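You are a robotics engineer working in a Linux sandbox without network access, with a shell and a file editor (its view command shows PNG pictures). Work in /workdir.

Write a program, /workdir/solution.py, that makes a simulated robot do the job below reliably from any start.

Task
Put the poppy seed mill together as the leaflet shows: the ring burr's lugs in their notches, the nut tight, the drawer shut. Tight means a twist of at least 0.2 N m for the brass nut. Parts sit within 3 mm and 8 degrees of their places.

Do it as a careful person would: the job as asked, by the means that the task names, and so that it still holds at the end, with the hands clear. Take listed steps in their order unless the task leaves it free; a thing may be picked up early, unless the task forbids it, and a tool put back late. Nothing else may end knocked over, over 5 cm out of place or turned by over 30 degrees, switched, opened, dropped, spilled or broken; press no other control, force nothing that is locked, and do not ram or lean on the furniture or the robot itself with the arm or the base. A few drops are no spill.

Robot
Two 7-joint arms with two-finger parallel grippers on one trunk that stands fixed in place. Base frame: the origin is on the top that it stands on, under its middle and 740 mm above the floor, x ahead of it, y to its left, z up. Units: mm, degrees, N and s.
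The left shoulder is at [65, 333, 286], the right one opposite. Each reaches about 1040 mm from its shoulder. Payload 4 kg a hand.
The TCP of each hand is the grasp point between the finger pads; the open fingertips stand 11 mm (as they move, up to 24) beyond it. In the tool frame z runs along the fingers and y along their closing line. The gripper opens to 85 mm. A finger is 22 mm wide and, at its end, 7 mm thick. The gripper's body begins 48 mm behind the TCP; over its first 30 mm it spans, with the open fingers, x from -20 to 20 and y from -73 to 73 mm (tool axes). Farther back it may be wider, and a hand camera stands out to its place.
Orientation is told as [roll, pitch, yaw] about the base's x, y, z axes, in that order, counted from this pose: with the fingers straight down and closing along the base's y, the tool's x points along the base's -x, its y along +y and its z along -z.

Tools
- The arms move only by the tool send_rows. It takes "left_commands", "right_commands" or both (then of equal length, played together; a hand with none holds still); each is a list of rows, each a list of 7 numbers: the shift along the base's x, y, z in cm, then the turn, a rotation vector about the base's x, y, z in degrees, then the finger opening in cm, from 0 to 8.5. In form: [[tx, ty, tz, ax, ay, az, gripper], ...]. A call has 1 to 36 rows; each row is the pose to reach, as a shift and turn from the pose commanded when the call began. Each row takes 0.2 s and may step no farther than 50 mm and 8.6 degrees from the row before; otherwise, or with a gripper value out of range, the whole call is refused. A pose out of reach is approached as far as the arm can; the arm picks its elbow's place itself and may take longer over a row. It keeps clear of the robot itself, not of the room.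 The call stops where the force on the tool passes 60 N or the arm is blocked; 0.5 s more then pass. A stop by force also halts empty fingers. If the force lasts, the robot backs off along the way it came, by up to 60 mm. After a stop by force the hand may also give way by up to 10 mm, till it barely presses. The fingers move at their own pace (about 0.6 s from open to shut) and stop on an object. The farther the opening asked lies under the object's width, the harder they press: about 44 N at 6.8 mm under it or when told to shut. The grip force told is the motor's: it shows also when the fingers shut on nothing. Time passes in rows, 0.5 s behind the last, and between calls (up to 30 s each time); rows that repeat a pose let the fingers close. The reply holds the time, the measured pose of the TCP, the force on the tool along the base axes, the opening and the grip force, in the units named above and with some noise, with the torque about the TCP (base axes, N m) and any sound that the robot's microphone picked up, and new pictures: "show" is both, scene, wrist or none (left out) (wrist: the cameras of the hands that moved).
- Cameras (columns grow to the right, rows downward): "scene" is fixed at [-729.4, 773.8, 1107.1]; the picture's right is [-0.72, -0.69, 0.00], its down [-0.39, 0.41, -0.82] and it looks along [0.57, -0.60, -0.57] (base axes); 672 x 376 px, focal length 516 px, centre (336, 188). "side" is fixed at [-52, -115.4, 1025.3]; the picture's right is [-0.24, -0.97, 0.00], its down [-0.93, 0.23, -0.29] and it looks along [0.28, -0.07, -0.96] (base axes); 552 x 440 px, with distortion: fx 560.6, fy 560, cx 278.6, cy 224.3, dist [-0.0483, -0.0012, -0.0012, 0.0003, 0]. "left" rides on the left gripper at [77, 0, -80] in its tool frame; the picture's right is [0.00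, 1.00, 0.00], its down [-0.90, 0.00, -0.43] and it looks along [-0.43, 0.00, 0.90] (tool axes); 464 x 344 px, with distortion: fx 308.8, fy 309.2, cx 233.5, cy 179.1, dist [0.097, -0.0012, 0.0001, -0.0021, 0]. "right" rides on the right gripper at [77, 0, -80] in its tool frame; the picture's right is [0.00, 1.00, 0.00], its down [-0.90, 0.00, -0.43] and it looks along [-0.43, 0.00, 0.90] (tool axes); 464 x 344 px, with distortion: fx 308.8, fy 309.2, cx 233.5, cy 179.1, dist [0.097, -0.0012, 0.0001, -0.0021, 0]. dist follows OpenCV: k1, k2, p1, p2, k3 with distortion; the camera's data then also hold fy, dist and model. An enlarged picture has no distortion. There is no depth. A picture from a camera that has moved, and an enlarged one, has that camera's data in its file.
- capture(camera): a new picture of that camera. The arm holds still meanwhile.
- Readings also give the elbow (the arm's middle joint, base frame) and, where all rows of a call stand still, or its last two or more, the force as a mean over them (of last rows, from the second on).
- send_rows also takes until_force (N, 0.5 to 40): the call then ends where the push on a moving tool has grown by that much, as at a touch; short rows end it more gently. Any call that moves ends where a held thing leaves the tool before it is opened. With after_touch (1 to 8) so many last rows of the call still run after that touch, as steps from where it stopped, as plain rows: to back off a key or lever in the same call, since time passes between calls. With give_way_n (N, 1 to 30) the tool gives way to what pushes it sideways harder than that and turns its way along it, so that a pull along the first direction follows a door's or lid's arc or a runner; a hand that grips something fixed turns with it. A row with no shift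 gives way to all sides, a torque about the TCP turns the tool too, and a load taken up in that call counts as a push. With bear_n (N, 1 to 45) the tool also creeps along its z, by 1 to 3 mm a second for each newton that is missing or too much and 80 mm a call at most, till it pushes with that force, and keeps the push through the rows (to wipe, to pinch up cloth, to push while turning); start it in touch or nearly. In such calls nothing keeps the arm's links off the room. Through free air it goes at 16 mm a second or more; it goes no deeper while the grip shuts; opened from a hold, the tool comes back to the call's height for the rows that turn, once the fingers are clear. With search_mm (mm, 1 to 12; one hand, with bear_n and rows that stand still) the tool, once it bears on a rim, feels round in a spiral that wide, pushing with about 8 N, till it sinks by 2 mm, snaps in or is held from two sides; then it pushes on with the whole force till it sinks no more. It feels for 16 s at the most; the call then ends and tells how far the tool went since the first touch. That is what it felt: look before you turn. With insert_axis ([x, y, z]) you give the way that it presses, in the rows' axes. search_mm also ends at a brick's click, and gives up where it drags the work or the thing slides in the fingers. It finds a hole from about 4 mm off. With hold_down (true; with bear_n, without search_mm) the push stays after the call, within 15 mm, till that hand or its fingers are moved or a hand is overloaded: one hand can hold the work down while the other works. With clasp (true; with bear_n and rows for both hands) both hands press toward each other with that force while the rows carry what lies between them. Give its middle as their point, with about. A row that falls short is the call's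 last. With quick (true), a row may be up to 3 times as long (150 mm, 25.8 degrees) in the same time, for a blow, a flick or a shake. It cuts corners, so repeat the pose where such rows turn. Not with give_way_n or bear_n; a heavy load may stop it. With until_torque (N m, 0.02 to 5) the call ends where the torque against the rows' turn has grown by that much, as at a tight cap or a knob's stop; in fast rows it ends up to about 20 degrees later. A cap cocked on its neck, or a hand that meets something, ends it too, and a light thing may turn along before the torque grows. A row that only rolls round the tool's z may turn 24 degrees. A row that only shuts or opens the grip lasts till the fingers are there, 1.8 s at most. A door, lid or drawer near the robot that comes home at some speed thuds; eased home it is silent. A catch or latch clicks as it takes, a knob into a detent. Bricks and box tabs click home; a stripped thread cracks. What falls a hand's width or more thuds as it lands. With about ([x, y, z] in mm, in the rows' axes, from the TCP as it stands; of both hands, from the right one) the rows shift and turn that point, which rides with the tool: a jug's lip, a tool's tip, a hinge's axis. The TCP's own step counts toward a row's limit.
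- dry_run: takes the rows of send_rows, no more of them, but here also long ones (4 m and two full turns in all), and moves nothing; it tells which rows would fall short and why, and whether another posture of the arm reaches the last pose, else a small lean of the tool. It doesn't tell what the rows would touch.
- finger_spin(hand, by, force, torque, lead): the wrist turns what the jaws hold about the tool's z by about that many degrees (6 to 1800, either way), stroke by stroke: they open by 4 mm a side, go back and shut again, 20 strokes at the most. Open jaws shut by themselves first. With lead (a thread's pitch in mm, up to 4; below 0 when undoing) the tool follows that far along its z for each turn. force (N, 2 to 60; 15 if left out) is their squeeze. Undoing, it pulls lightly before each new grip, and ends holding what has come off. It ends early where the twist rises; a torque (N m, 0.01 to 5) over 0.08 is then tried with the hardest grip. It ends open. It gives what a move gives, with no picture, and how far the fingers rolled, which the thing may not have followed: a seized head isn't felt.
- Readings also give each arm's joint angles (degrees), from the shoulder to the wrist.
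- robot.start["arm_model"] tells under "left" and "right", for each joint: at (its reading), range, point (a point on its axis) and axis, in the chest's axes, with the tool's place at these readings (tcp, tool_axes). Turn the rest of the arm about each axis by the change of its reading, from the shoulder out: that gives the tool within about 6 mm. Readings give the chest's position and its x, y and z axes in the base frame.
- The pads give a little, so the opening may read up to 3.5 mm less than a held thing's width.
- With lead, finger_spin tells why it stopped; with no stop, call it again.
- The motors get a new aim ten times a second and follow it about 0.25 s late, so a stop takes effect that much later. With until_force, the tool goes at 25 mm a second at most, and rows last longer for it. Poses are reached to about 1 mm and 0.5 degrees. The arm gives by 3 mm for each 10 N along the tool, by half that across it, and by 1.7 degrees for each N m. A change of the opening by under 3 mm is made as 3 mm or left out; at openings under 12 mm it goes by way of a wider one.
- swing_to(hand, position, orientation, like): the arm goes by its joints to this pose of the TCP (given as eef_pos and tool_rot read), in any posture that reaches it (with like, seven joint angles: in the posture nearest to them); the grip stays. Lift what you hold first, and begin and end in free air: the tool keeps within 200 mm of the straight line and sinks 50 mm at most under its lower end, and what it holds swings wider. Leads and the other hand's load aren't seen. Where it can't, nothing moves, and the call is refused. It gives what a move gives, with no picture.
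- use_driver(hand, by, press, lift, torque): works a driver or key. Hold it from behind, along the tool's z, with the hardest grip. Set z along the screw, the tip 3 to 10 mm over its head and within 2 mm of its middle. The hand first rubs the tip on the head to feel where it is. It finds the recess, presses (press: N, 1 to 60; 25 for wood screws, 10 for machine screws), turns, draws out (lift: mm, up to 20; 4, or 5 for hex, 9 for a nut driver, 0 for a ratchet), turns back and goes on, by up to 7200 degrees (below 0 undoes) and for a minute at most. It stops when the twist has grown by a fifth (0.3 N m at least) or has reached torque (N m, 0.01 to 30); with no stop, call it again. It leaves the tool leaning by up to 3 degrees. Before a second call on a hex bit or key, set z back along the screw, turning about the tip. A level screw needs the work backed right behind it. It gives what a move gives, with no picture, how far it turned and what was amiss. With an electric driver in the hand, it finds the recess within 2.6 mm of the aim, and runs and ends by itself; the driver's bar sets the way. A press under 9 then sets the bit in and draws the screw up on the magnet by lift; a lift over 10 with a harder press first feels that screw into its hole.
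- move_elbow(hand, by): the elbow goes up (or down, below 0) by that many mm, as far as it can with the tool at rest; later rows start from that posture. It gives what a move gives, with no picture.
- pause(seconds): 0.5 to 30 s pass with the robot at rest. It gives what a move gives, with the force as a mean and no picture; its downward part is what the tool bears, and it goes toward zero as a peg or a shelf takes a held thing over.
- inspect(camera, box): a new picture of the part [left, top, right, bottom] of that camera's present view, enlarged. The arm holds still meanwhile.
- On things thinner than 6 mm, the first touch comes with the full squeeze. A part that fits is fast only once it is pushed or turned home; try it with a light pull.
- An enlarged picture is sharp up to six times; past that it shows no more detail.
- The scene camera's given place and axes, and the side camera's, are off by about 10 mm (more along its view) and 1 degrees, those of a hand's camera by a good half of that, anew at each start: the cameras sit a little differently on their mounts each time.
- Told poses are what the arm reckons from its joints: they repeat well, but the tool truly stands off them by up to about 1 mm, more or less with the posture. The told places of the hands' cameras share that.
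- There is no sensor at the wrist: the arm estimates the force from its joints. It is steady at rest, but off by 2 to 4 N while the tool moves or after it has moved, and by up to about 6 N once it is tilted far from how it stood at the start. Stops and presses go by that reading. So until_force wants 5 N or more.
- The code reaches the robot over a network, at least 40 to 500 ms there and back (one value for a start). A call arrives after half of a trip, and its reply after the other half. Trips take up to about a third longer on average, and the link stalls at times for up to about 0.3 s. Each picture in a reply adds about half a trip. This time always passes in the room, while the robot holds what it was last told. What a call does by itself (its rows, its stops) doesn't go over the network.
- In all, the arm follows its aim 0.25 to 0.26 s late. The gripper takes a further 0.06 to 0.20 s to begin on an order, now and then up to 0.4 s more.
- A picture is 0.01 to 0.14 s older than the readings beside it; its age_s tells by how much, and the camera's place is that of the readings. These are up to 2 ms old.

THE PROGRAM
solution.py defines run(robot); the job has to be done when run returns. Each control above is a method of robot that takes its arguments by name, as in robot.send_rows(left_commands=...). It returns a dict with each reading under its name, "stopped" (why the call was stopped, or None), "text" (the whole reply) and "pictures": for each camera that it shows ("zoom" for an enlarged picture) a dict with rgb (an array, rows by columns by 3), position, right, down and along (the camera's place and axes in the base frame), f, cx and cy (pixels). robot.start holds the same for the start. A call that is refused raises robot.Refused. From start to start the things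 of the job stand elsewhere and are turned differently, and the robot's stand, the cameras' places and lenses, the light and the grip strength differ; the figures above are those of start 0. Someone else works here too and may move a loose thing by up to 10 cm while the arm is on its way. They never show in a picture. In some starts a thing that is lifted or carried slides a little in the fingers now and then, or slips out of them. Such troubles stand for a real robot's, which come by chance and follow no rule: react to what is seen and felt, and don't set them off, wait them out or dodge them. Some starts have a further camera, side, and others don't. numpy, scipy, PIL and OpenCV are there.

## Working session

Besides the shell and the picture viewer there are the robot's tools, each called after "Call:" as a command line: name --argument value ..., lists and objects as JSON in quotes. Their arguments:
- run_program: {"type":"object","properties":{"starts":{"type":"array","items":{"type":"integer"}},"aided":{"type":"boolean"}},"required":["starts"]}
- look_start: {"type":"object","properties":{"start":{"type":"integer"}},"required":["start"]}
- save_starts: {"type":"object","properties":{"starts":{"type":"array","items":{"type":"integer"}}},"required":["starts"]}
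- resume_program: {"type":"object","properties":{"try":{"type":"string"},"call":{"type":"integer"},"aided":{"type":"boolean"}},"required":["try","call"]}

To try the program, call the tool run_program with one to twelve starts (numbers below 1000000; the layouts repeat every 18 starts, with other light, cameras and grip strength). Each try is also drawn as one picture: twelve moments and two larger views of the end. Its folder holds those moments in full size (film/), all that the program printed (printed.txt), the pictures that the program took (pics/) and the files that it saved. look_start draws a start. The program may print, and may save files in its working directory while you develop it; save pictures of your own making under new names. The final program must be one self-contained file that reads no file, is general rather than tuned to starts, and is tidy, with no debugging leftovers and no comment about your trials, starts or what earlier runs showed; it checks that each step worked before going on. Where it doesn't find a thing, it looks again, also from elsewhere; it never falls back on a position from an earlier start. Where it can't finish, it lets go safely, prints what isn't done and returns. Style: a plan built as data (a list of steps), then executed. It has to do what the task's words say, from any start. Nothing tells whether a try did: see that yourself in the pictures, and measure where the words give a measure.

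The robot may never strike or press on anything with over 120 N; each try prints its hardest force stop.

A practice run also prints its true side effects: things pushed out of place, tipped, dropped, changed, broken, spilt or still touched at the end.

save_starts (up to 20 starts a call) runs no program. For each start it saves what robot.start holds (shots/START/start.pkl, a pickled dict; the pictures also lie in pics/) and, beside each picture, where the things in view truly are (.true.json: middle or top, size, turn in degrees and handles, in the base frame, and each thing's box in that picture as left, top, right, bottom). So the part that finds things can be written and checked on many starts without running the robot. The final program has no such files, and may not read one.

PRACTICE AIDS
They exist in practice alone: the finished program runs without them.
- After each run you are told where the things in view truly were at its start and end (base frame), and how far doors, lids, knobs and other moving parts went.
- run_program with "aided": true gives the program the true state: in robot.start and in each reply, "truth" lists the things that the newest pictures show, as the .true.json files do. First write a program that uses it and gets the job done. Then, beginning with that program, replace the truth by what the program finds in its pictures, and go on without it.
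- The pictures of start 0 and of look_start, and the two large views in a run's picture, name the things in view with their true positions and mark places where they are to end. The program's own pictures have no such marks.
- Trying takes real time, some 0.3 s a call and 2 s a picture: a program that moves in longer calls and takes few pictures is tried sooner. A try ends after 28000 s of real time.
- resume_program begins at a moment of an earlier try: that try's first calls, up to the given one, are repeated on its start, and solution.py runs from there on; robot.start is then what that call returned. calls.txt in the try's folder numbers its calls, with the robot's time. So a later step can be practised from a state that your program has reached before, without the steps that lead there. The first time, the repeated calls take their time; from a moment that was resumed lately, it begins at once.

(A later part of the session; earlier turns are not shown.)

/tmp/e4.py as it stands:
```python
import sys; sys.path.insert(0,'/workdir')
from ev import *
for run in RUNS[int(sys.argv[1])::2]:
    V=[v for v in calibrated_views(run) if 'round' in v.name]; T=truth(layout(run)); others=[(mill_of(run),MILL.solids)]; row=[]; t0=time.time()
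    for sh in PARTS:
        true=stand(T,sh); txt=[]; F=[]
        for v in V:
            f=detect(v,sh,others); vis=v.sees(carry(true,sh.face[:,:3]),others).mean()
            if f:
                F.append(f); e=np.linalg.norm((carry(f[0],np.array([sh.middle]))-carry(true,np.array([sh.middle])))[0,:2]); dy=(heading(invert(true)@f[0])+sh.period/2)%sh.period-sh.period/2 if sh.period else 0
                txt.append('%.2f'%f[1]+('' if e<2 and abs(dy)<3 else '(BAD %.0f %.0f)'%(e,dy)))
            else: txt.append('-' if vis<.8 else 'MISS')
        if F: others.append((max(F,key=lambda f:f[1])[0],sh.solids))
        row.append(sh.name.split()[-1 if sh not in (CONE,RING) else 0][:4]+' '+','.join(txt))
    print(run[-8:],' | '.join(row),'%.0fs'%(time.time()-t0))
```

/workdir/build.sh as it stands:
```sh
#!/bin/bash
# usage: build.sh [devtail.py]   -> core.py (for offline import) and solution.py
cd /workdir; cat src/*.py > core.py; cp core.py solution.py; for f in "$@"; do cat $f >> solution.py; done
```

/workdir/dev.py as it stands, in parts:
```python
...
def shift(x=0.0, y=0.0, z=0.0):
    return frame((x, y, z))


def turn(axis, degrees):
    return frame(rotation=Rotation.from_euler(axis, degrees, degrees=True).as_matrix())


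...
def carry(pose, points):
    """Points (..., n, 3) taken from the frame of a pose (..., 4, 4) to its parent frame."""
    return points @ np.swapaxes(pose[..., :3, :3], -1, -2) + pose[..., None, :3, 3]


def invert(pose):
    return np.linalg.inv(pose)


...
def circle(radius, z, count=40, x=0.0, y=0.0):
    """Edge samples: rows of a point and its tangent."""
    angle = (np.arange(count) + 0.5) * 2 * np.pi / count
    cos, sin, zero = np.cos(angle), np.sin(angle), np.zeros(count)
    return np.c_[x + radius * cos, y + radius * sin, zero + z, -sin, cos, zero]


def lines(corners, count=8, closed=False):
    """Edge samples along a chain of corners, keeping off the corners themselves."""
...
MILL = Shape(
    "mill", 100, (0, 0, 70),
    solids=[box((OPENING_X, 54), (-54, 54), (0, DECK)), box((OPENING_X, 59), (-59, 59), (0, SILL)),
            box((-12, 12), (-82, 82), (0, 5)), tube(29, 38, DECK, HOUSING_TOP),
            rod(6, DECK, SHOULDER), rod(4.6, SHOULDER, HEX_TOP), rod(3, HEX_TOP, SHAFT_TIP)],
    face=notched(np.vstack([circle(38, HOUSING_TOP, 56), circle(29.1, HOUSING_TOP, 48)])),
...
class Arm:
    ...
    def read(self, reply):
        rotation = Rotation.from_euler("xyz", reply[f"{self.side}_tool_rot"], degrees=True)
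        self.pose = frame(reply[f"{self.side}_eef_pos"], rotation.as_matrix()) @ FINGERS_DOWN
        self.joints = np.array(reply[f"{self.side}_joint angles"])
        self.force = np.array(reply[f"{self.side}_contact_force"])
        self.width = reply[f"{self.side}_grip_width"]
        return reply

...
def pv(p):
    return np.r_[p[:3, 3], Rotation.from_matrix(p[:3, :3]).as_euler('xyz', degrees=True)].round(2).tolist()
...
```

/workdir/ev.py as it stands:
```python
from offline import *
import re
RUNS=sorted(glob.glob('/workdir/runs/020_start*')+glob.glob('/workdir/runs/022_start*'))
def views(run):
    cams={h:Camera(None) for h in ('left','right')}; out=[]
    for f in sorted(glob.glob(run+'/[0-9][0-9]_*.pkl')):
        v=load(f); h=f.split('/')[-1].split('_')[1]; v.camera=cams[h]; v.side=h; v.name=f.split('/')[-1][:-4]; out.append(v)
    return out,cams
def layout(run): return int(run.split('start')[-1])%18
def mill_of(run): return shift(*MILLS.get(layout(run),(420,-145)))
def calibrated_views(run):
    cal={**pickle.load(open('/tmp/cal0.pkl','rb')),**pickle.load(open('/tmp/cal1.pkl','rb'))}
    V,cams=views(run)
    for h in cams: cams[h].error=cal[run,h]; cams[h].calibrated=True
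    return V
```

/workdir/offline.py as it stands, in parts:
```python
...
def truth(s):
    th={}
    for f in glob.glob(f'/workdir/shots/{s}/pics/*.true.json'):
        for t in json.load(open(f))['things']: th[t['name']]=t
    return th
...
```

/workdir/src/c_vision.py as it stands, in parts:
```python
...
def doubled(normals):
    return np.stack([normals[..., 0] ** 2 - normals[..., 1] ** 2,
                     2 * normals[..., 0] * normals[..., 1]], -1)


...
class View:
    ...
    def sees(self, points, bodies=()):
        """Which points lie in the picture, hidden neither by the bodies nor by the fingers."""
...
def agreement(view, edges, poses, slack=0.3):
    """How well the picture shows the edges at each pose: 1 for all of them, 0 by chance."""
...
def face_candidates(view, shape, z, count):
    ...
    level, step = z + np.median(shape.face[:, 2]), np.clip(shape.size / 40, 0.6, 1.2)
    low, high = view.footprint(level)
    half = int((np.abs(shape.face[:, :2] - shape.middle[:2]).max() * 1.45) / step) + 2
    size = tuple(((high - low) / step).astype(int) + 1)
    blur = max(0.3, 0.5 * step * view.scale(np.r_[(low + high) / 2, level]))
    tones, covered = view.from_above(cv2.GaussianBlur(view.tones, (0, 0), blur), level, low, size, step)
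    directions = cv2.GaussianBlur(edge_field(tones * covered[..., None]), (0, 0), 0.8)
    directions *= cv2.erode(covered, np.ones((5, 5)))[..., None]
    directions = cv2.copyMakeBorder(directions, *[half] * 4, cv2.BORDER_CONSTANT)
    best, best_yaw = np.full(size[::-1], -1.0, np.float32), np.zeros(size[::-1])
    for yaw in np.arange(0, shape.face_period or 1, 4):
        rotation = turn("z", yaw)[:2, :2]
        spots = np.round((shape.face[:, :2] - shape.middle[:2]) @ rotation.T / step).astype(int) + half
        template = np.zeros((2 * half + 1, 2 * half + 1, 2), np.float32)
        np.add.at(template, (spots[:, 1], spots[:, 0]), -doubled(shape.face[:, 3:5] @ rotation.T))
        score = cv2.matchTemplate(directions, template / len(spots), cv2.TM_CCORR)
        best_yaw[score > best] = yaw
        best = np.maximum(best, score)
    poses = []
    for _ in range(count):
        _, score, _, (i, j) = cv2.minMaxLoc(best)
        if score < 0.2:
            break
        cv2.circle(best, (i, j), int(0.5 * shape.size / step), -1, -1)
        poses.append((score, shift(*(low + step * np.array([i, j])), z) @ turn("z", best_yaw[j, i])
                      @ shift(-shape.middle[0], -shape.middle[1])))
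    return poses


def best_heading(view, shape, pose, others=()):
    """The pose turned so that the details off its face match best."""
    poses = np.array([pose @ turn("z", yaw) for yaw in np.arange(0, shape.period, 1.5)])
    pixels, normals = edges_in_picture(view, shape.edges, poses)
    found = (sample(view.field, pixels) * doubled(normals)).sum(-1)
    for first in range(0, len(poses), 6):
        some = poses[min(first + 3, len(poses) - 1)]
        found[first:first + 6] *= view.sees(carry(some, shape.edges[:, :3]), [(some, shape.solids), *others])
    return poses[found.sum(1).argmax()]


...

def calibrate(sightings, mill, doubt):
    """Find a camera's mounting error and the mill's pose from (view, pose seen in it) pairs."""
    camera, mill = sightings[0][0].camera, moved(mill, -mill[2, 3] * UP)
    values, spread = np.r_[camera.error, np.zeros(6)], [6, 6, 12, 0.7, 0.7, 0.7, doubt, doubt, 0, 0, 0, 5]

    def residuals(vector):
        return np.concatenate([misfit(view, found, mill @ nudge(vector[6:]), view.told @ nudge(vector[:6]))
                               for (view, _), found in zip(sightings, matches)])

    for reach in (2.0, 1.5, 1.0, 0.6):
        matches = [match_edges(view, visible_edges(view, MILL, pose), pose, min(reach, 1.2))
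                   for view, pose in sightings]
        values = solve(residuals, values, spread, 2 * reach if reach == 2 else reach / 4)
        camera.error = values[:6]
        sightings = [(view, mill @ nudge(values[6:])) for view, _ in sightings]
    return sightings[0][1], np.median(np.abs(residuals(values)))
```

View /workdir/v/a.png

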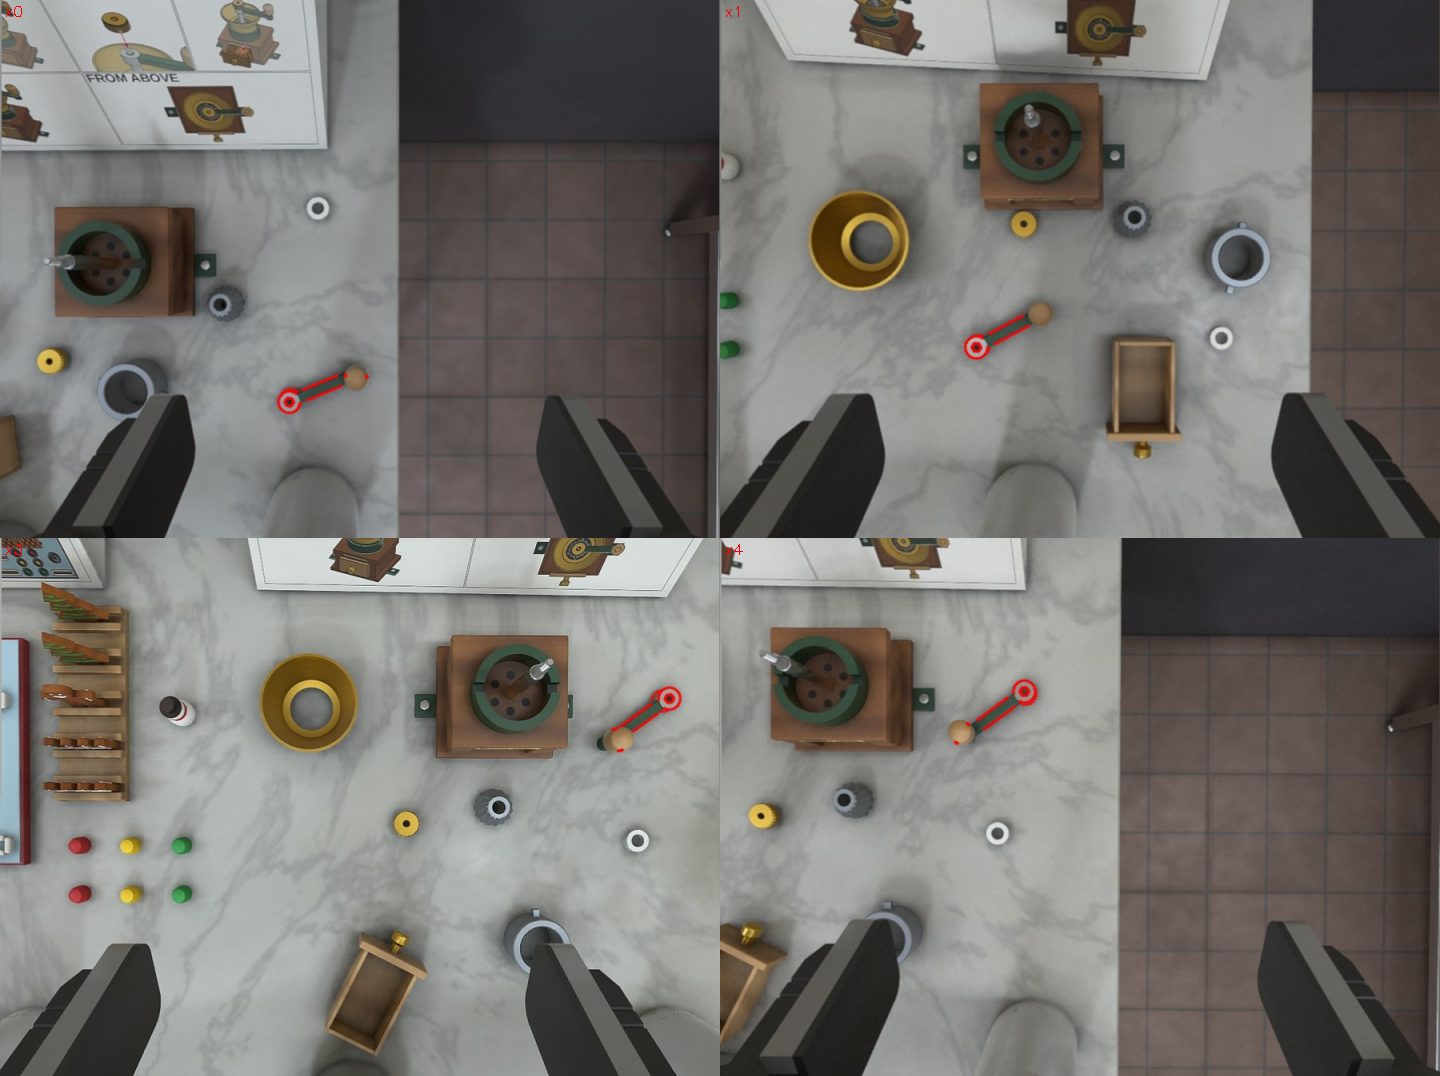

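```bash
cd /workdir && python3 - <<'E'
s=open('src/c_vision.py').read()
i=s.index('    best, best_yaw = np.full'); j=s.index('def best_heading')
s=s[:i]+'''    poses = []
    for yaws in np.arange(0, 360, 4).reshape(3, -1) if shape.face_period else [[0]]:
        scores = np.array([cv2.matchTemplate(directions, template(yaw), cv2.TM_CCORR) for yaw in yaws])
        best = scores.max(0)
        for _ in range(count):
            _, score, _, (i, j) = cv2.minMaxLoc(best)
            if score < 0.2:
                break
            cv2.circle(best, (i, j), int(0.5 * shape.size / step), -1, -1)
            poses.append((score, shift(*(low + step * np.array([i, j])), z)
                          @ turn("z", yaws[scores[:, j, i].argmax()]) @ shift(-shape.middle[0])))
    return poses


'''+s[j:]
s=s.replace('''    directions = cv2.copyMakeBorder(directions, *[half] * 4, cv2.BORDER_CONSTANT)
''','''    directions = cv2.copyMakeBorder(directions, *[half] * 4, cv2.BORDER_CONSTANT)

    def template(yaw):
        rotation, image = turn("z", yaw)[:2, :2], np.zeros((2 * half + 1, 2 * half + 1, 2), np.float32)
        spots = np.round((shape.face[:, :2] - shape.middle[:2]) @ rotation.T / step).astype(int) + half
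        np.add.at(image, (spots[:, 1], spots[:, 0]), -doubled(shape.face[:, 3:5] @ rotation.T))
        return image / len(spots)

''')
s=s.replace('''def calibrate(''','''def leaflet_foot(views, mill):
    """The pose of the nearest long straight edge behind the mill: the foot of the leaflet's easel."""
    edge = lines([(0, -150, 2), (0, 150, 2)], 60)
    for distance in np.arange(68, 140, 1.0):
        poses = np.array([mill @ shift(distance) @ turn("z", yaw) for yaw in np.arange(-8, 8.1, 0.5)])
        for view in views:
            shown = edge[view.sees(carry(mill @ shift(distance), edge[:, :3]), [(mill, MILL.solids)])]
            scores = agreement(view, shown, poses)
            if len(shown) > 30 and scores.max() > 0.65:
                return poses[scores.argmax()]
    return mill @ shift(80)


def calibrate(''')
open('src/c_vision.py','w').write(s)
E
./build.sh dev_util.py && cp solution.py dev.py
cat > /tmp/e6.py <<'E'
import sys; sys.path.insert(0,'/workdir')
from ev import *
for run in RUNS:
    V=[v for v in calibrated_views(run) if 'round' in v.name]; T=truth(layout(run)); M=mill_of(run); t0=time.time()
    f=leaflet_foot(V,M); t=T['leaflet']; d=carry(invert(f),np.array([t['centre']]))[0]
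    print(run[-8:],pv(invert(M)@f),t['yaw'],d,t['size'],t.get('tilt'),round(time.time()-t0,1))
E
python3 /tmp/e6.py; sed -i 's/e<2 and/e<6 and/' /tmp/e4.py;  export OMP_NUM_THREADS=1; (python3 /tmp/e4.py 0 > /tmp/o0 & python3 /tmp/e4.py 1 > /tmp/o1; wait); cat /tmp/o0 /tmp/o1
```

```text
0_start0 [117.0, 0.0, 0.0, 0.0, 0.0, 0.5] -90.0 [100.09  10.13 133.  ] [420.0, 193.0, 265.0] 0 0.8
_start11 [95.0, 0.0, 0.0, 0.0, 0.0, -5.5] -90.0 [ 59.99 618.6  133.  ] [420.0, 193.0, 265.0] 0 0.4
0_start6 [75.0, 0.0, 0.0, 0.0, 0.0, 1.5] -93.0 [108.04  38.19 133.  ] [420.0, 193.0, 265.0] 0 0.3
2_start1 [112.0, 0.0, 0.0, 0.0, 0.0, -0.5] -90.0 [102.29 -33.11 133.  ] [420.0, 193.0, 265.0] 0 0.7
2_start2 [110.0, 0.0, 0.0, 0.0, 0.0, -1.5] -91.0 [100.13  34.63 133.  ] [420.0, 193.0, 265.0] 0 0.6
_start24 [73.0, 0.0, 0.0, 0.0, 0.0, 1.0] -93.0 [109.7   39.09 133.  ] [420.0, 193.0, 265.0] 0 0.2
_start29 [95.0, 0.0, 0.0, 0.0, 0.0, -6.5] -90.0 [ 49.18 619.55 133.  ] [420.0, 193.0, 265.0] 0 0.2
2_start3 [110.0, 0.0, 0.0, 0.0, 0.0, 2.0] -88.0 [ 99.96 -31.51 133.  ] [420.0, 193.0, 265.0] 0 0.5
2_start4 [111.0, 0.0, 0.0, 0.0, 0.0, -1.0] -91.0 [101.3  -16.23 133.  ] [420.0, 193.0, 265.0] 0 0.4
2_start5 [106.0, 0.0, 0.0, 0.0, 0.0, -2.0] -91.0 [101.28  79.58 133.  ] [420.0, 193.0, 265.0] 0 0.4
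2_start8 [115.0, 0.0, 0.0, 0.0, 0.0, 0.5] -89.0 [102.14  16.11 133.  ] [420.0, 193.0, 265.0] 0 0.6
2_start9 [116.0, 0.0, 0.0, 0.0, 0.0, 0.5] -89.0 [100.84 -18.88 133.  ] [420.0, 193.0, 265.0] 0 0.6
0_start0 draw 0.92,- | funn 0.99,- | ring 0.82,0.58(BAD 1 75) | cran 0.93,0.91 | cone 0.78,0.94 | nut 0.98,0.96 | wash 0.90,0.98 18s
0_start6 draw -,0.91 | funn 0.99,0.99 | ring -,0.86 | cran 0.94,0.92 | cone -,0.94 | nut 0.88,0.97 | wash -,0.94 17s
2_start2 draw 0.91,- | funn 0.99,- | ring 0.66,- | cran 0.86,0.54(BAD 159 139) | cone 0.97,0.80 | nut 0.97,0.91 | wash 0.94,0.97 16s
_start29 draw 0.72,0.93 | funn 0.98,0.99 | ring -,0.93 | cran -,0.93 | cone -,0.96 | nut -,0.98 | wash -,- 17s
2_start4 draw 0.93,- | funn 0.99,- | ring 0.82,0.79 | cran -,- | cone -,0.95 | nut 0.97,0.97 | wash 0.91,0.95 17s
2_start8 draw -,- | funn 0.98,- | ring -,0.83 | cran 0.96,0.92 | cone 0.84,0.91 | nut 0.88,0.98 | wash 0.89,0.96 17s
_start11 draw 0.81,0.92 | funn 0.98,0.99 | ring -,0.92 | cran -,0.93 | cone -,0.96 | nut -,0.98 | wash -,- 15s
2_start1 draw 0.90,- | funn 0.97,- | ring 0.83,0.82 | cran 0.89,- | cone 0.74,0.89 | nut 0.85,0.95 | wash -,0.98 19s
_start24 draw 0.34(BAD 572 -175),0.90 | funn 0.99,0.99 | ring -,0.85 | cran 0.94,0.92 | cone -,0.94 | nut 0.91,0.97 | wash -,0.93 16s
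2_start3 draw 0.88,- | funn 0.98,- | ring 0.58,0.59 | cran 0.75,0.76 | cone -,0.89 | nut 0.95,0.94 | wash -,0.93 17s
2_start5 draw 0.90,0.62(BAD 22 180) | funn 0.99,- | ring 0.88,0.83 | cran 0.86,0.89 | cone 0.89,0.97 | nut 0.77,0.82 | wash 0.66,0.71 21s
2_start9 draw 0.91,0.91 | funn 0.98,- | ring 0.87,0.75 | cran 0.93,0.94 | cone -,0.95 | nut 0.96,- | wash 0.92,0.97 18s
```

```bash
cd /workdir && ls && cat build.sh && wc -l src/*.py
```

```text
base0.py
base1.py
build.sh
core.py
dev.py
dev_util.py
ev.py
fit2.py
fitdev.py
geo.py
kin.py
m1.py
m10.py
m2.py
m3.py
m4.py
m5.py
m6.py
m7.py
m8.py
m9.py
mont.py
offline.py
pics
runs
shots
show.py
solution.py
src
start0
v
#!/bin/bash
# usage: build.sh [devtail.py]   -> core.py (for offline import) and solution.py
cd /workdir; cat src/*.py > core.py; cp core.py solution.py; for f in "$@"; do cat $f >> solution.py; done
  145 src/a_geometry.py
  123 src/b_shapes.py
  332 src/c_vision.py
  152 src/d_arm.py
   73 src/e_world.py
  146 src/f_planner.py
   96 src/g_job.py
   17 src/h_plan.py
 1084 total
```

```bash
cd /workdir && cat src/a_geometry.py src/b_shapes.py
```

```text
"""Put the poppy seed mill together as its leaflet shows.

The hand cameras survey the table and are calibrated on the bare mill. PLAN (at the end of the
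file) lists the leaflet's steps. For each part a planner picks an arm and a grasp that are clear of
everything, the part is measured on the table and again in the fingers, it is fitted with guarded
moves, and its seat is checked in a picture. Units are mm, degrees and N; poses are 4 x 4 matrices.
"""
from dataclasses import dataclass, field, replace
from functools import cached_property

import cv2
import numpy as np
from scipy.spatial import ConvexHull
from scipy.spatial.transform import Rotation


class Setback(Exception):
    """A step did not work out; it may be tried again."""


# ---------------------------------------------------------------------------------- geometry

UP = np.array([0.0, 0.0, 1.0])


def frame(position=(0, 0, 0), rotation=np.eye(3)):
    pose = np.eye(4)
    pose[:3, :3], pose[:3, 3] = rotation, position
    return pose


def shift(x=0.0, y=0.0, z=0.0):
    return frame((x, y, z))


def turn(axis, degrees):
    return frame(rotation=Rotation.from_euler(axis, degrees, degrees=True).as_matrix())


def nudge(vector):
    """The pose given by a shift and a rotation vector."""
    return frame(vector[:3], Rotation.from_rotvec(vector[3:], degrees=True).as_matrix())


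def moved(pose, offset):
    """The pose, or poses, shifted along the base axes."""
    result = np.array(pose)
    result[..., :3, 3] += offset
    return result


def carry(pose, points):
    """Points (..., n, 3) taken from the frame of a pose (..., 4, 4) to its parent frame."""
    return points @ np.swapaxes(pose[..., :3, :3], -1, -2) + pose[..., None, :3, 3]


def invert(pose):
    return np.linalg.inv(pose)


def heading(pose):
    return np.degrees(np.arctan2(pose[1, 0] - pose[0, 1], pose[0, 0] + pose[1, 1]))


def lean(pose):
    return np.degrees(np.arccos(np.clip(pose[2, 2], -1, 1)))


def unit(vectors):
    return vectors / np.maximum(np.linalg.norm(vectors, axis=-1, keepdims=True), 1e-9)


FINGERS_DOWN = turn("y", 180)


class Solid:
    """A convex solid bounded by planes, or a convex (r, z) outline swept about an upright axis."""

    def __init__(self, normals, offsets, axis_x=None):
        self.normals, self.offsets, self.axis_x = np.array(normals), np.array(offsets), axis_x

    def distance(self, points):
        if self.axis_x is not None:
            radius = np.hypot(points[..., 0] - self.axis_x, points[..., 1])
            points = np.stack([radius, points[..., 2]], -1)
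        gaps = points @ self.normals.T - self.offsets
        return np.linalg.norm(np.maximum(gaps, 0), axis=-1) + np.minimum(gaps.max(-1), 0)


def box(x, y, z):
    low, high = np.sort([x, y, z], axis=1).T
    return Solid(np.vstack([np.eye(3), -np.eye(3)]), np.r_[high, -low])


def lathe(outline, axis_x=0.0):
    """The outline's (r, z) corners run anticlockwise."""
    corners = np.array(outline, float)
    normals = unit((np.roll(corners, -1, 0) - corners)[:, ::-1] * [1, -1])
    return Solid(normals, (normals * corners).sum(1), axis_x)


def tube(inner, outer, bottom, top, axis_x=0.0):
    return lathe([(inner, bottom), (outer, bottom), (outer, top), (inner, top)], axis_x)


def rod(radius, bottom, top, axis_x=0.0):
    return tube(-radius, radius, bottom, top, axis_x)


def distance_to(bodies, points):
    """Signed distance from points to the nearest of the bodies, each a (pose, solids) pair."""
    nearest = np.full(points.shape[:-1], np.inf)
    for pose, solids in bodies:
        local = (points - pose[:3, 3]) @ pose[:3, :3]
        for solid in solids:
            nearest = np.minimum(nearest, solid.distance(local))
    return nearest


def circle(radius, z, count=40, x=0.0, y=0.0):
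    """Edge samples: rows of a point and its tangent."""
    angle = (np.arange(count) + 0.5) * 2 * np.pi / count
    cos, sin, zero = np.cos(angle), np.sin(angle), np.zeros(count)
    return np.c_[x + radius * cos, y + radius * sin, zero + z, -sin, cos, zero]


def lines(corners, count=8, closed=False):
    """Edge samples along a chain of corners, keeping off the corners themselves."""
    corners = np.array(corners, float)
    ends = np.roll(corners, -1, 0) if closed else corners[1:]
    share = np.linspace(0.15, 0.85, count)[:, None]
    return np.vstack([np.c_[a + share * (b - a), np.tile(unit(b - a), (count, 1))]
                      for a, b in zip(corners, ends)])


def rectangle(x, y, z, count=8):
    return lines([(x[0], y[0], z), (x[1], y[0], z), (x[1], y[1], z), (x[0], y[1], z)], count, True)


def mirrored(edges, axis):
    """The edge samples together with their mirror image in x (0) or y (1)."""
    flip = np.ones(6)
    flip[[axis, axis + 3]] = -1
    return np.vstack([edges, edges * flip])


# ------------------------------------------------------------------------ the mill and its parts

@dataclass(eq=False)
class Shape:
    """A thing in its own frame: z up from its underside."""
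    name: str
    size: float                     # radius about `middle` that takes in all of it
    middle: tuple
    solids: list
    face: np.ndarray                # edge samples of one level face, by which it is searched for
    edges: np.ndarray               # its other edge samples
    colours: list                   # (colour, edge samples on a patch that shows it)
    flanks: list = field(default_factory=list)   # cylinders (radius, bottom, top, axis x)
    period: float = 0.0             # the turn about z that leaves it alike; 0 if it is round
    face_period: float = 0.0        # the same for its face alone

    def outline(self, eye):
        """All edge samples, with the flanks as they show from the eye."""
        samples = [self.face, self.edges]
        for radius, bottom, top, x in self.flanks:
            reach = max(np.hypot(eye[0] - x, eye[1]), 1e-6)
            if reach > 0.15 * abs(eye[2] - top) + radius:
                for side in (-1, 1):
                    angle = np.arctan2(eye[1], eye[0] - x) + side * np.arccos(radius / reach)
                    foot = (x + radius * np.cos(angle), radius * np.sin(angle))
                    samples.append(lines([(*foot, bottom), (*foot, top)], 6))
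        return np.vstack(samples)


def notched(edges):
    return edges[np.abs(edges[:, 0]) > 6]


def polygon(apothem, z, sides):
    angle = (np.arange(sides) + 0.5) * 2 * np.pi / sides
    radius = apothem / np.cos(np.pi / sides)
    return lines(np.c_[radius * np.cos(angle), radius * np.sin(angle), np.full(sides, z)], 3, True)


# The mill's x runs from its drawer opening to its back; the notches and bolts lie along its y.
DECK, HOUSING_TOP, SHOULDER, HEX_TOP, SHAFT_TIP = 58.0, 80.0, 128.0, 139.0, 154.0
SILL, OPENING_X = 8.0, -50.0

MILL = Shape(
    "mill", 100, (0, 0, 70),
    solids=[box((OPENING_X, 54), (-54, 54), (0, DECK)), box((OPENING_X, 59), (-59, 59), (0, SILL)),
            box((-12, 12), (-82, 82), (0, 5)), tube(29, 38, DECK, HOUSING_TOP),
            rod(6, DECK, SHOULDER), rod(4.6, SHOULDER, HEX_TOP), rod(3, HEX_TOP, SHAFT_TIP)],
    face=notched(np.vstack([circle(38, HOUSING_TOP, 56), circle(29.1, HOUSING_TOP, 48)])),
    edges=np.vstack(
        [rectangle((-50.1, 53.8), (-53.9, 53.9), DECK - 1.2, 10), circle(6, SHOULDER - 0.2, 16),
         circle(2, SHAFT_TIP, 8), circle(37.9, DECK + 0.4),
         mirrored(lines([(-12, 59, 2.3), (-12, 82, 2.3), (12, 82, 2.3), (12, 59, 2.3)], 6), 1),
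         mirrored(mirrored(lines([(4.3, 29, HOUSING_TOP), (4.3, 38, HOUSING_TOP)], 3), 0), 1)]
        + [circle(3.5, DECK + 0.5, 10, 16.5 * np.cos(a), 16.5 * np.sin(a))
           for a in np.radians(np.arange(0, 360, 60))]),
    colours=[("green", notched(circle(33.5, HOUSING_TOP))),
             ("wood", rectangle((-45, 45), (-45, 45), DECK))],
    flanks=[(6, 90, SHOULDER, 0), (3, HEX_TOP + 1, SHAFT_TIP - 1, 0)], period=180)

WASHER = Shape(
    "thrust washer", 13, (0, 0, 4), solids=[tube(6.4, 11.5, 0, 8)],
    face=np.vstack([circle(11.4, 7.8), circle(6.5, 7.8, 28)]), edges=circle(11.5, 0.5, 24),
    colours=[("white", circle(9, 8)), ("table", circle(17, 0))])

CONE = Shape(
    "cone burr", 24, (0, 0, 13),
    solids=[tube(6.4, 19.2, 0, 9), lathe([(6.4, 9), (19.2, 9), (11, 26), (6.4, 26)])],
    face=np.vstack([circle(10.8, 26), circle(6.6, 26, 32)]), edges=circle(19.2, 0.8, 24),
    colours=[("steel", circle(8.7, 26)), ("dim", circle(15.5, 16)), ("dark", circle(4, 26, 12))])

RING = Shape(
    "ring burr", 37, (0, 0, 17),
    solids=[tube(21.4, 28.5, 0, 34), box((28, 35.4), (-3.2, 3.2), (13.5, 20.5)),
            box((-35.4, -28), (-3.2, 3.2), (13.5, 20.5))],
    face=np.vstack([circle(28.3, 33.5, 48), circle(21.5, 33.5, 48)]),
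    edges=np.vstack([circle(28.5, 0.5, 24), mirrored(np.vstack([
        lines([(29, -3.2, 20.2), (35.3, -3.2, 20.2), (35.3, 3.2, 20.2), (29, 3.2, 20.2)], 5),
        lines([(35.3, -3.2, 20), (35.3, -3.2, 13), (35.3, 3.2, 13), (35.3, 3.2, 20)], 3)]), 0)]),
    colours=[("steel", circle(24.8, 34))], flanks=[(28.5, 1, 33, 0)], period=180)

FUNNEL = Shape(
    "brass funnel", 52, (0, 0, 20),
    solids=[tube(29, 33.2, 0, 13), tube(21.6, 33, 10, 12.8),
            lathe([(29.2, 12.8), (32.5, 12.8), (47, 40), (44.5, 40)])],
    face=np.vstack([circle(47, 40, 56), circle(44.5, 40, 56)]),
    edges=np.vstack([circle(29.2, 12.8), circle(21.6, 11.8), circle(33.2, 0.4)]),
    colours=[("brass", circle(38, 28.5)), ("brass", circle(45.7, 40))])

CRANK_ARM = 75.0
CRANK = Shape(
    "crank", 53, (37, 0, 18),
    solids=[tube(4.2, 11, 0, 12), box((10, CRANK_ARM + 6), (-6, 6), (0, 9.5)),
            rod(11, 12, 41, CRANK_ARM)],
    face=np.vstack([circle(11.1, 12, 32)[2:-2], mirrored(lines([(9, 5.9, 9.3), (64, 5.9, 9.3)], 20), 1)]),
    edges=np.vstack([polygon(4.1, 12, 6), circle(11.1, 0.3, 20)]),
    colours=[("green", lines([(10, 0, 9.5), (58, 0, 9.5)])), ("steel", circle(8, 12, 16)),
             ("wood", circle(4, 40.5, 8, CRANK_ARM))],
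    flanks=[(10.9, 22, 33, CRANK_ARM)], period=360, face_period=360)

NUT = Shape(
    "brass nut", 16, (0, 0, 7), solids=[tube(3.2, 13, 0, 14)],
    face=np.vstack([circle(12.6, 14), circle(3.4, 14, 24)]), edges=circle(13, 1.2, 24),
    colours=[("brass", circle(9.5, 14)), ("brass", circle(6, 14, 16))])

# The drawer's x runs from the back of its front plate to its rear wall; its knob is at -x.
DRAWER_LENGTH, KNOB_END, KNOB_Z = 88.0, -28.0, 19.5
DRAWER = Shape(
    "seed drawer", 70, (30, 0, 18),
    solids=[box((-8, 0), (-36, 36), (0, 37)), box((0, 88), (-29.5, 29.5), (0, 3)),
            box((0, 88), (25.5, 29.5), (0, 32)), box((0, 88), (-29.5, -25.5), (0, 32)),
            box((84, 88), (-29.5, 29.5), (0, 32)), box((KNOB_END, -18), (-7, 7), (12.5, 26.5))],
    face=np.vstack([lines([(0, -29.5, 32), (88, -29.5, 32), (88, 29.5, 32), (0, 29.5, 32)], 14),
                    lines([(0, -25.5, 32), (84, -25.5, 32), (84, 25.5, 32), (0, 25.5, 32)], 12),
                    lines([(-7.6, -40, 36.7), (-7.6, 40, 36.7)], 14),
                    lines([(-0.2, -40, 36.7), (-0.2, 40, 36.7)], 14)]),
    edges=mirrored(np.vstack([
        lines([(0, 29.5, 0.5), (88, 29.5, 0.5), (88, 29.5, 32)], 6),
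        lines([(-7.6, 35.7, 0.5), (-7.6, 35.7, 36.7), (0, 35.7, 36.7), (0, 35.7, 0.5)], 4),
        lines([(-7.6, 0, 0.5), (-7.6, 35.7, 0.5)], 4), lines([(88, 0, 0.5), (88, 29.5, 0.5)], 4)]), 1),
    colours=[("wood", rectangle((-4, 86), (-27.5, 27.5), 32)),
             ("brass", circle(2.5, 27.2, 8, -23))], period=360, face_period=360)
```

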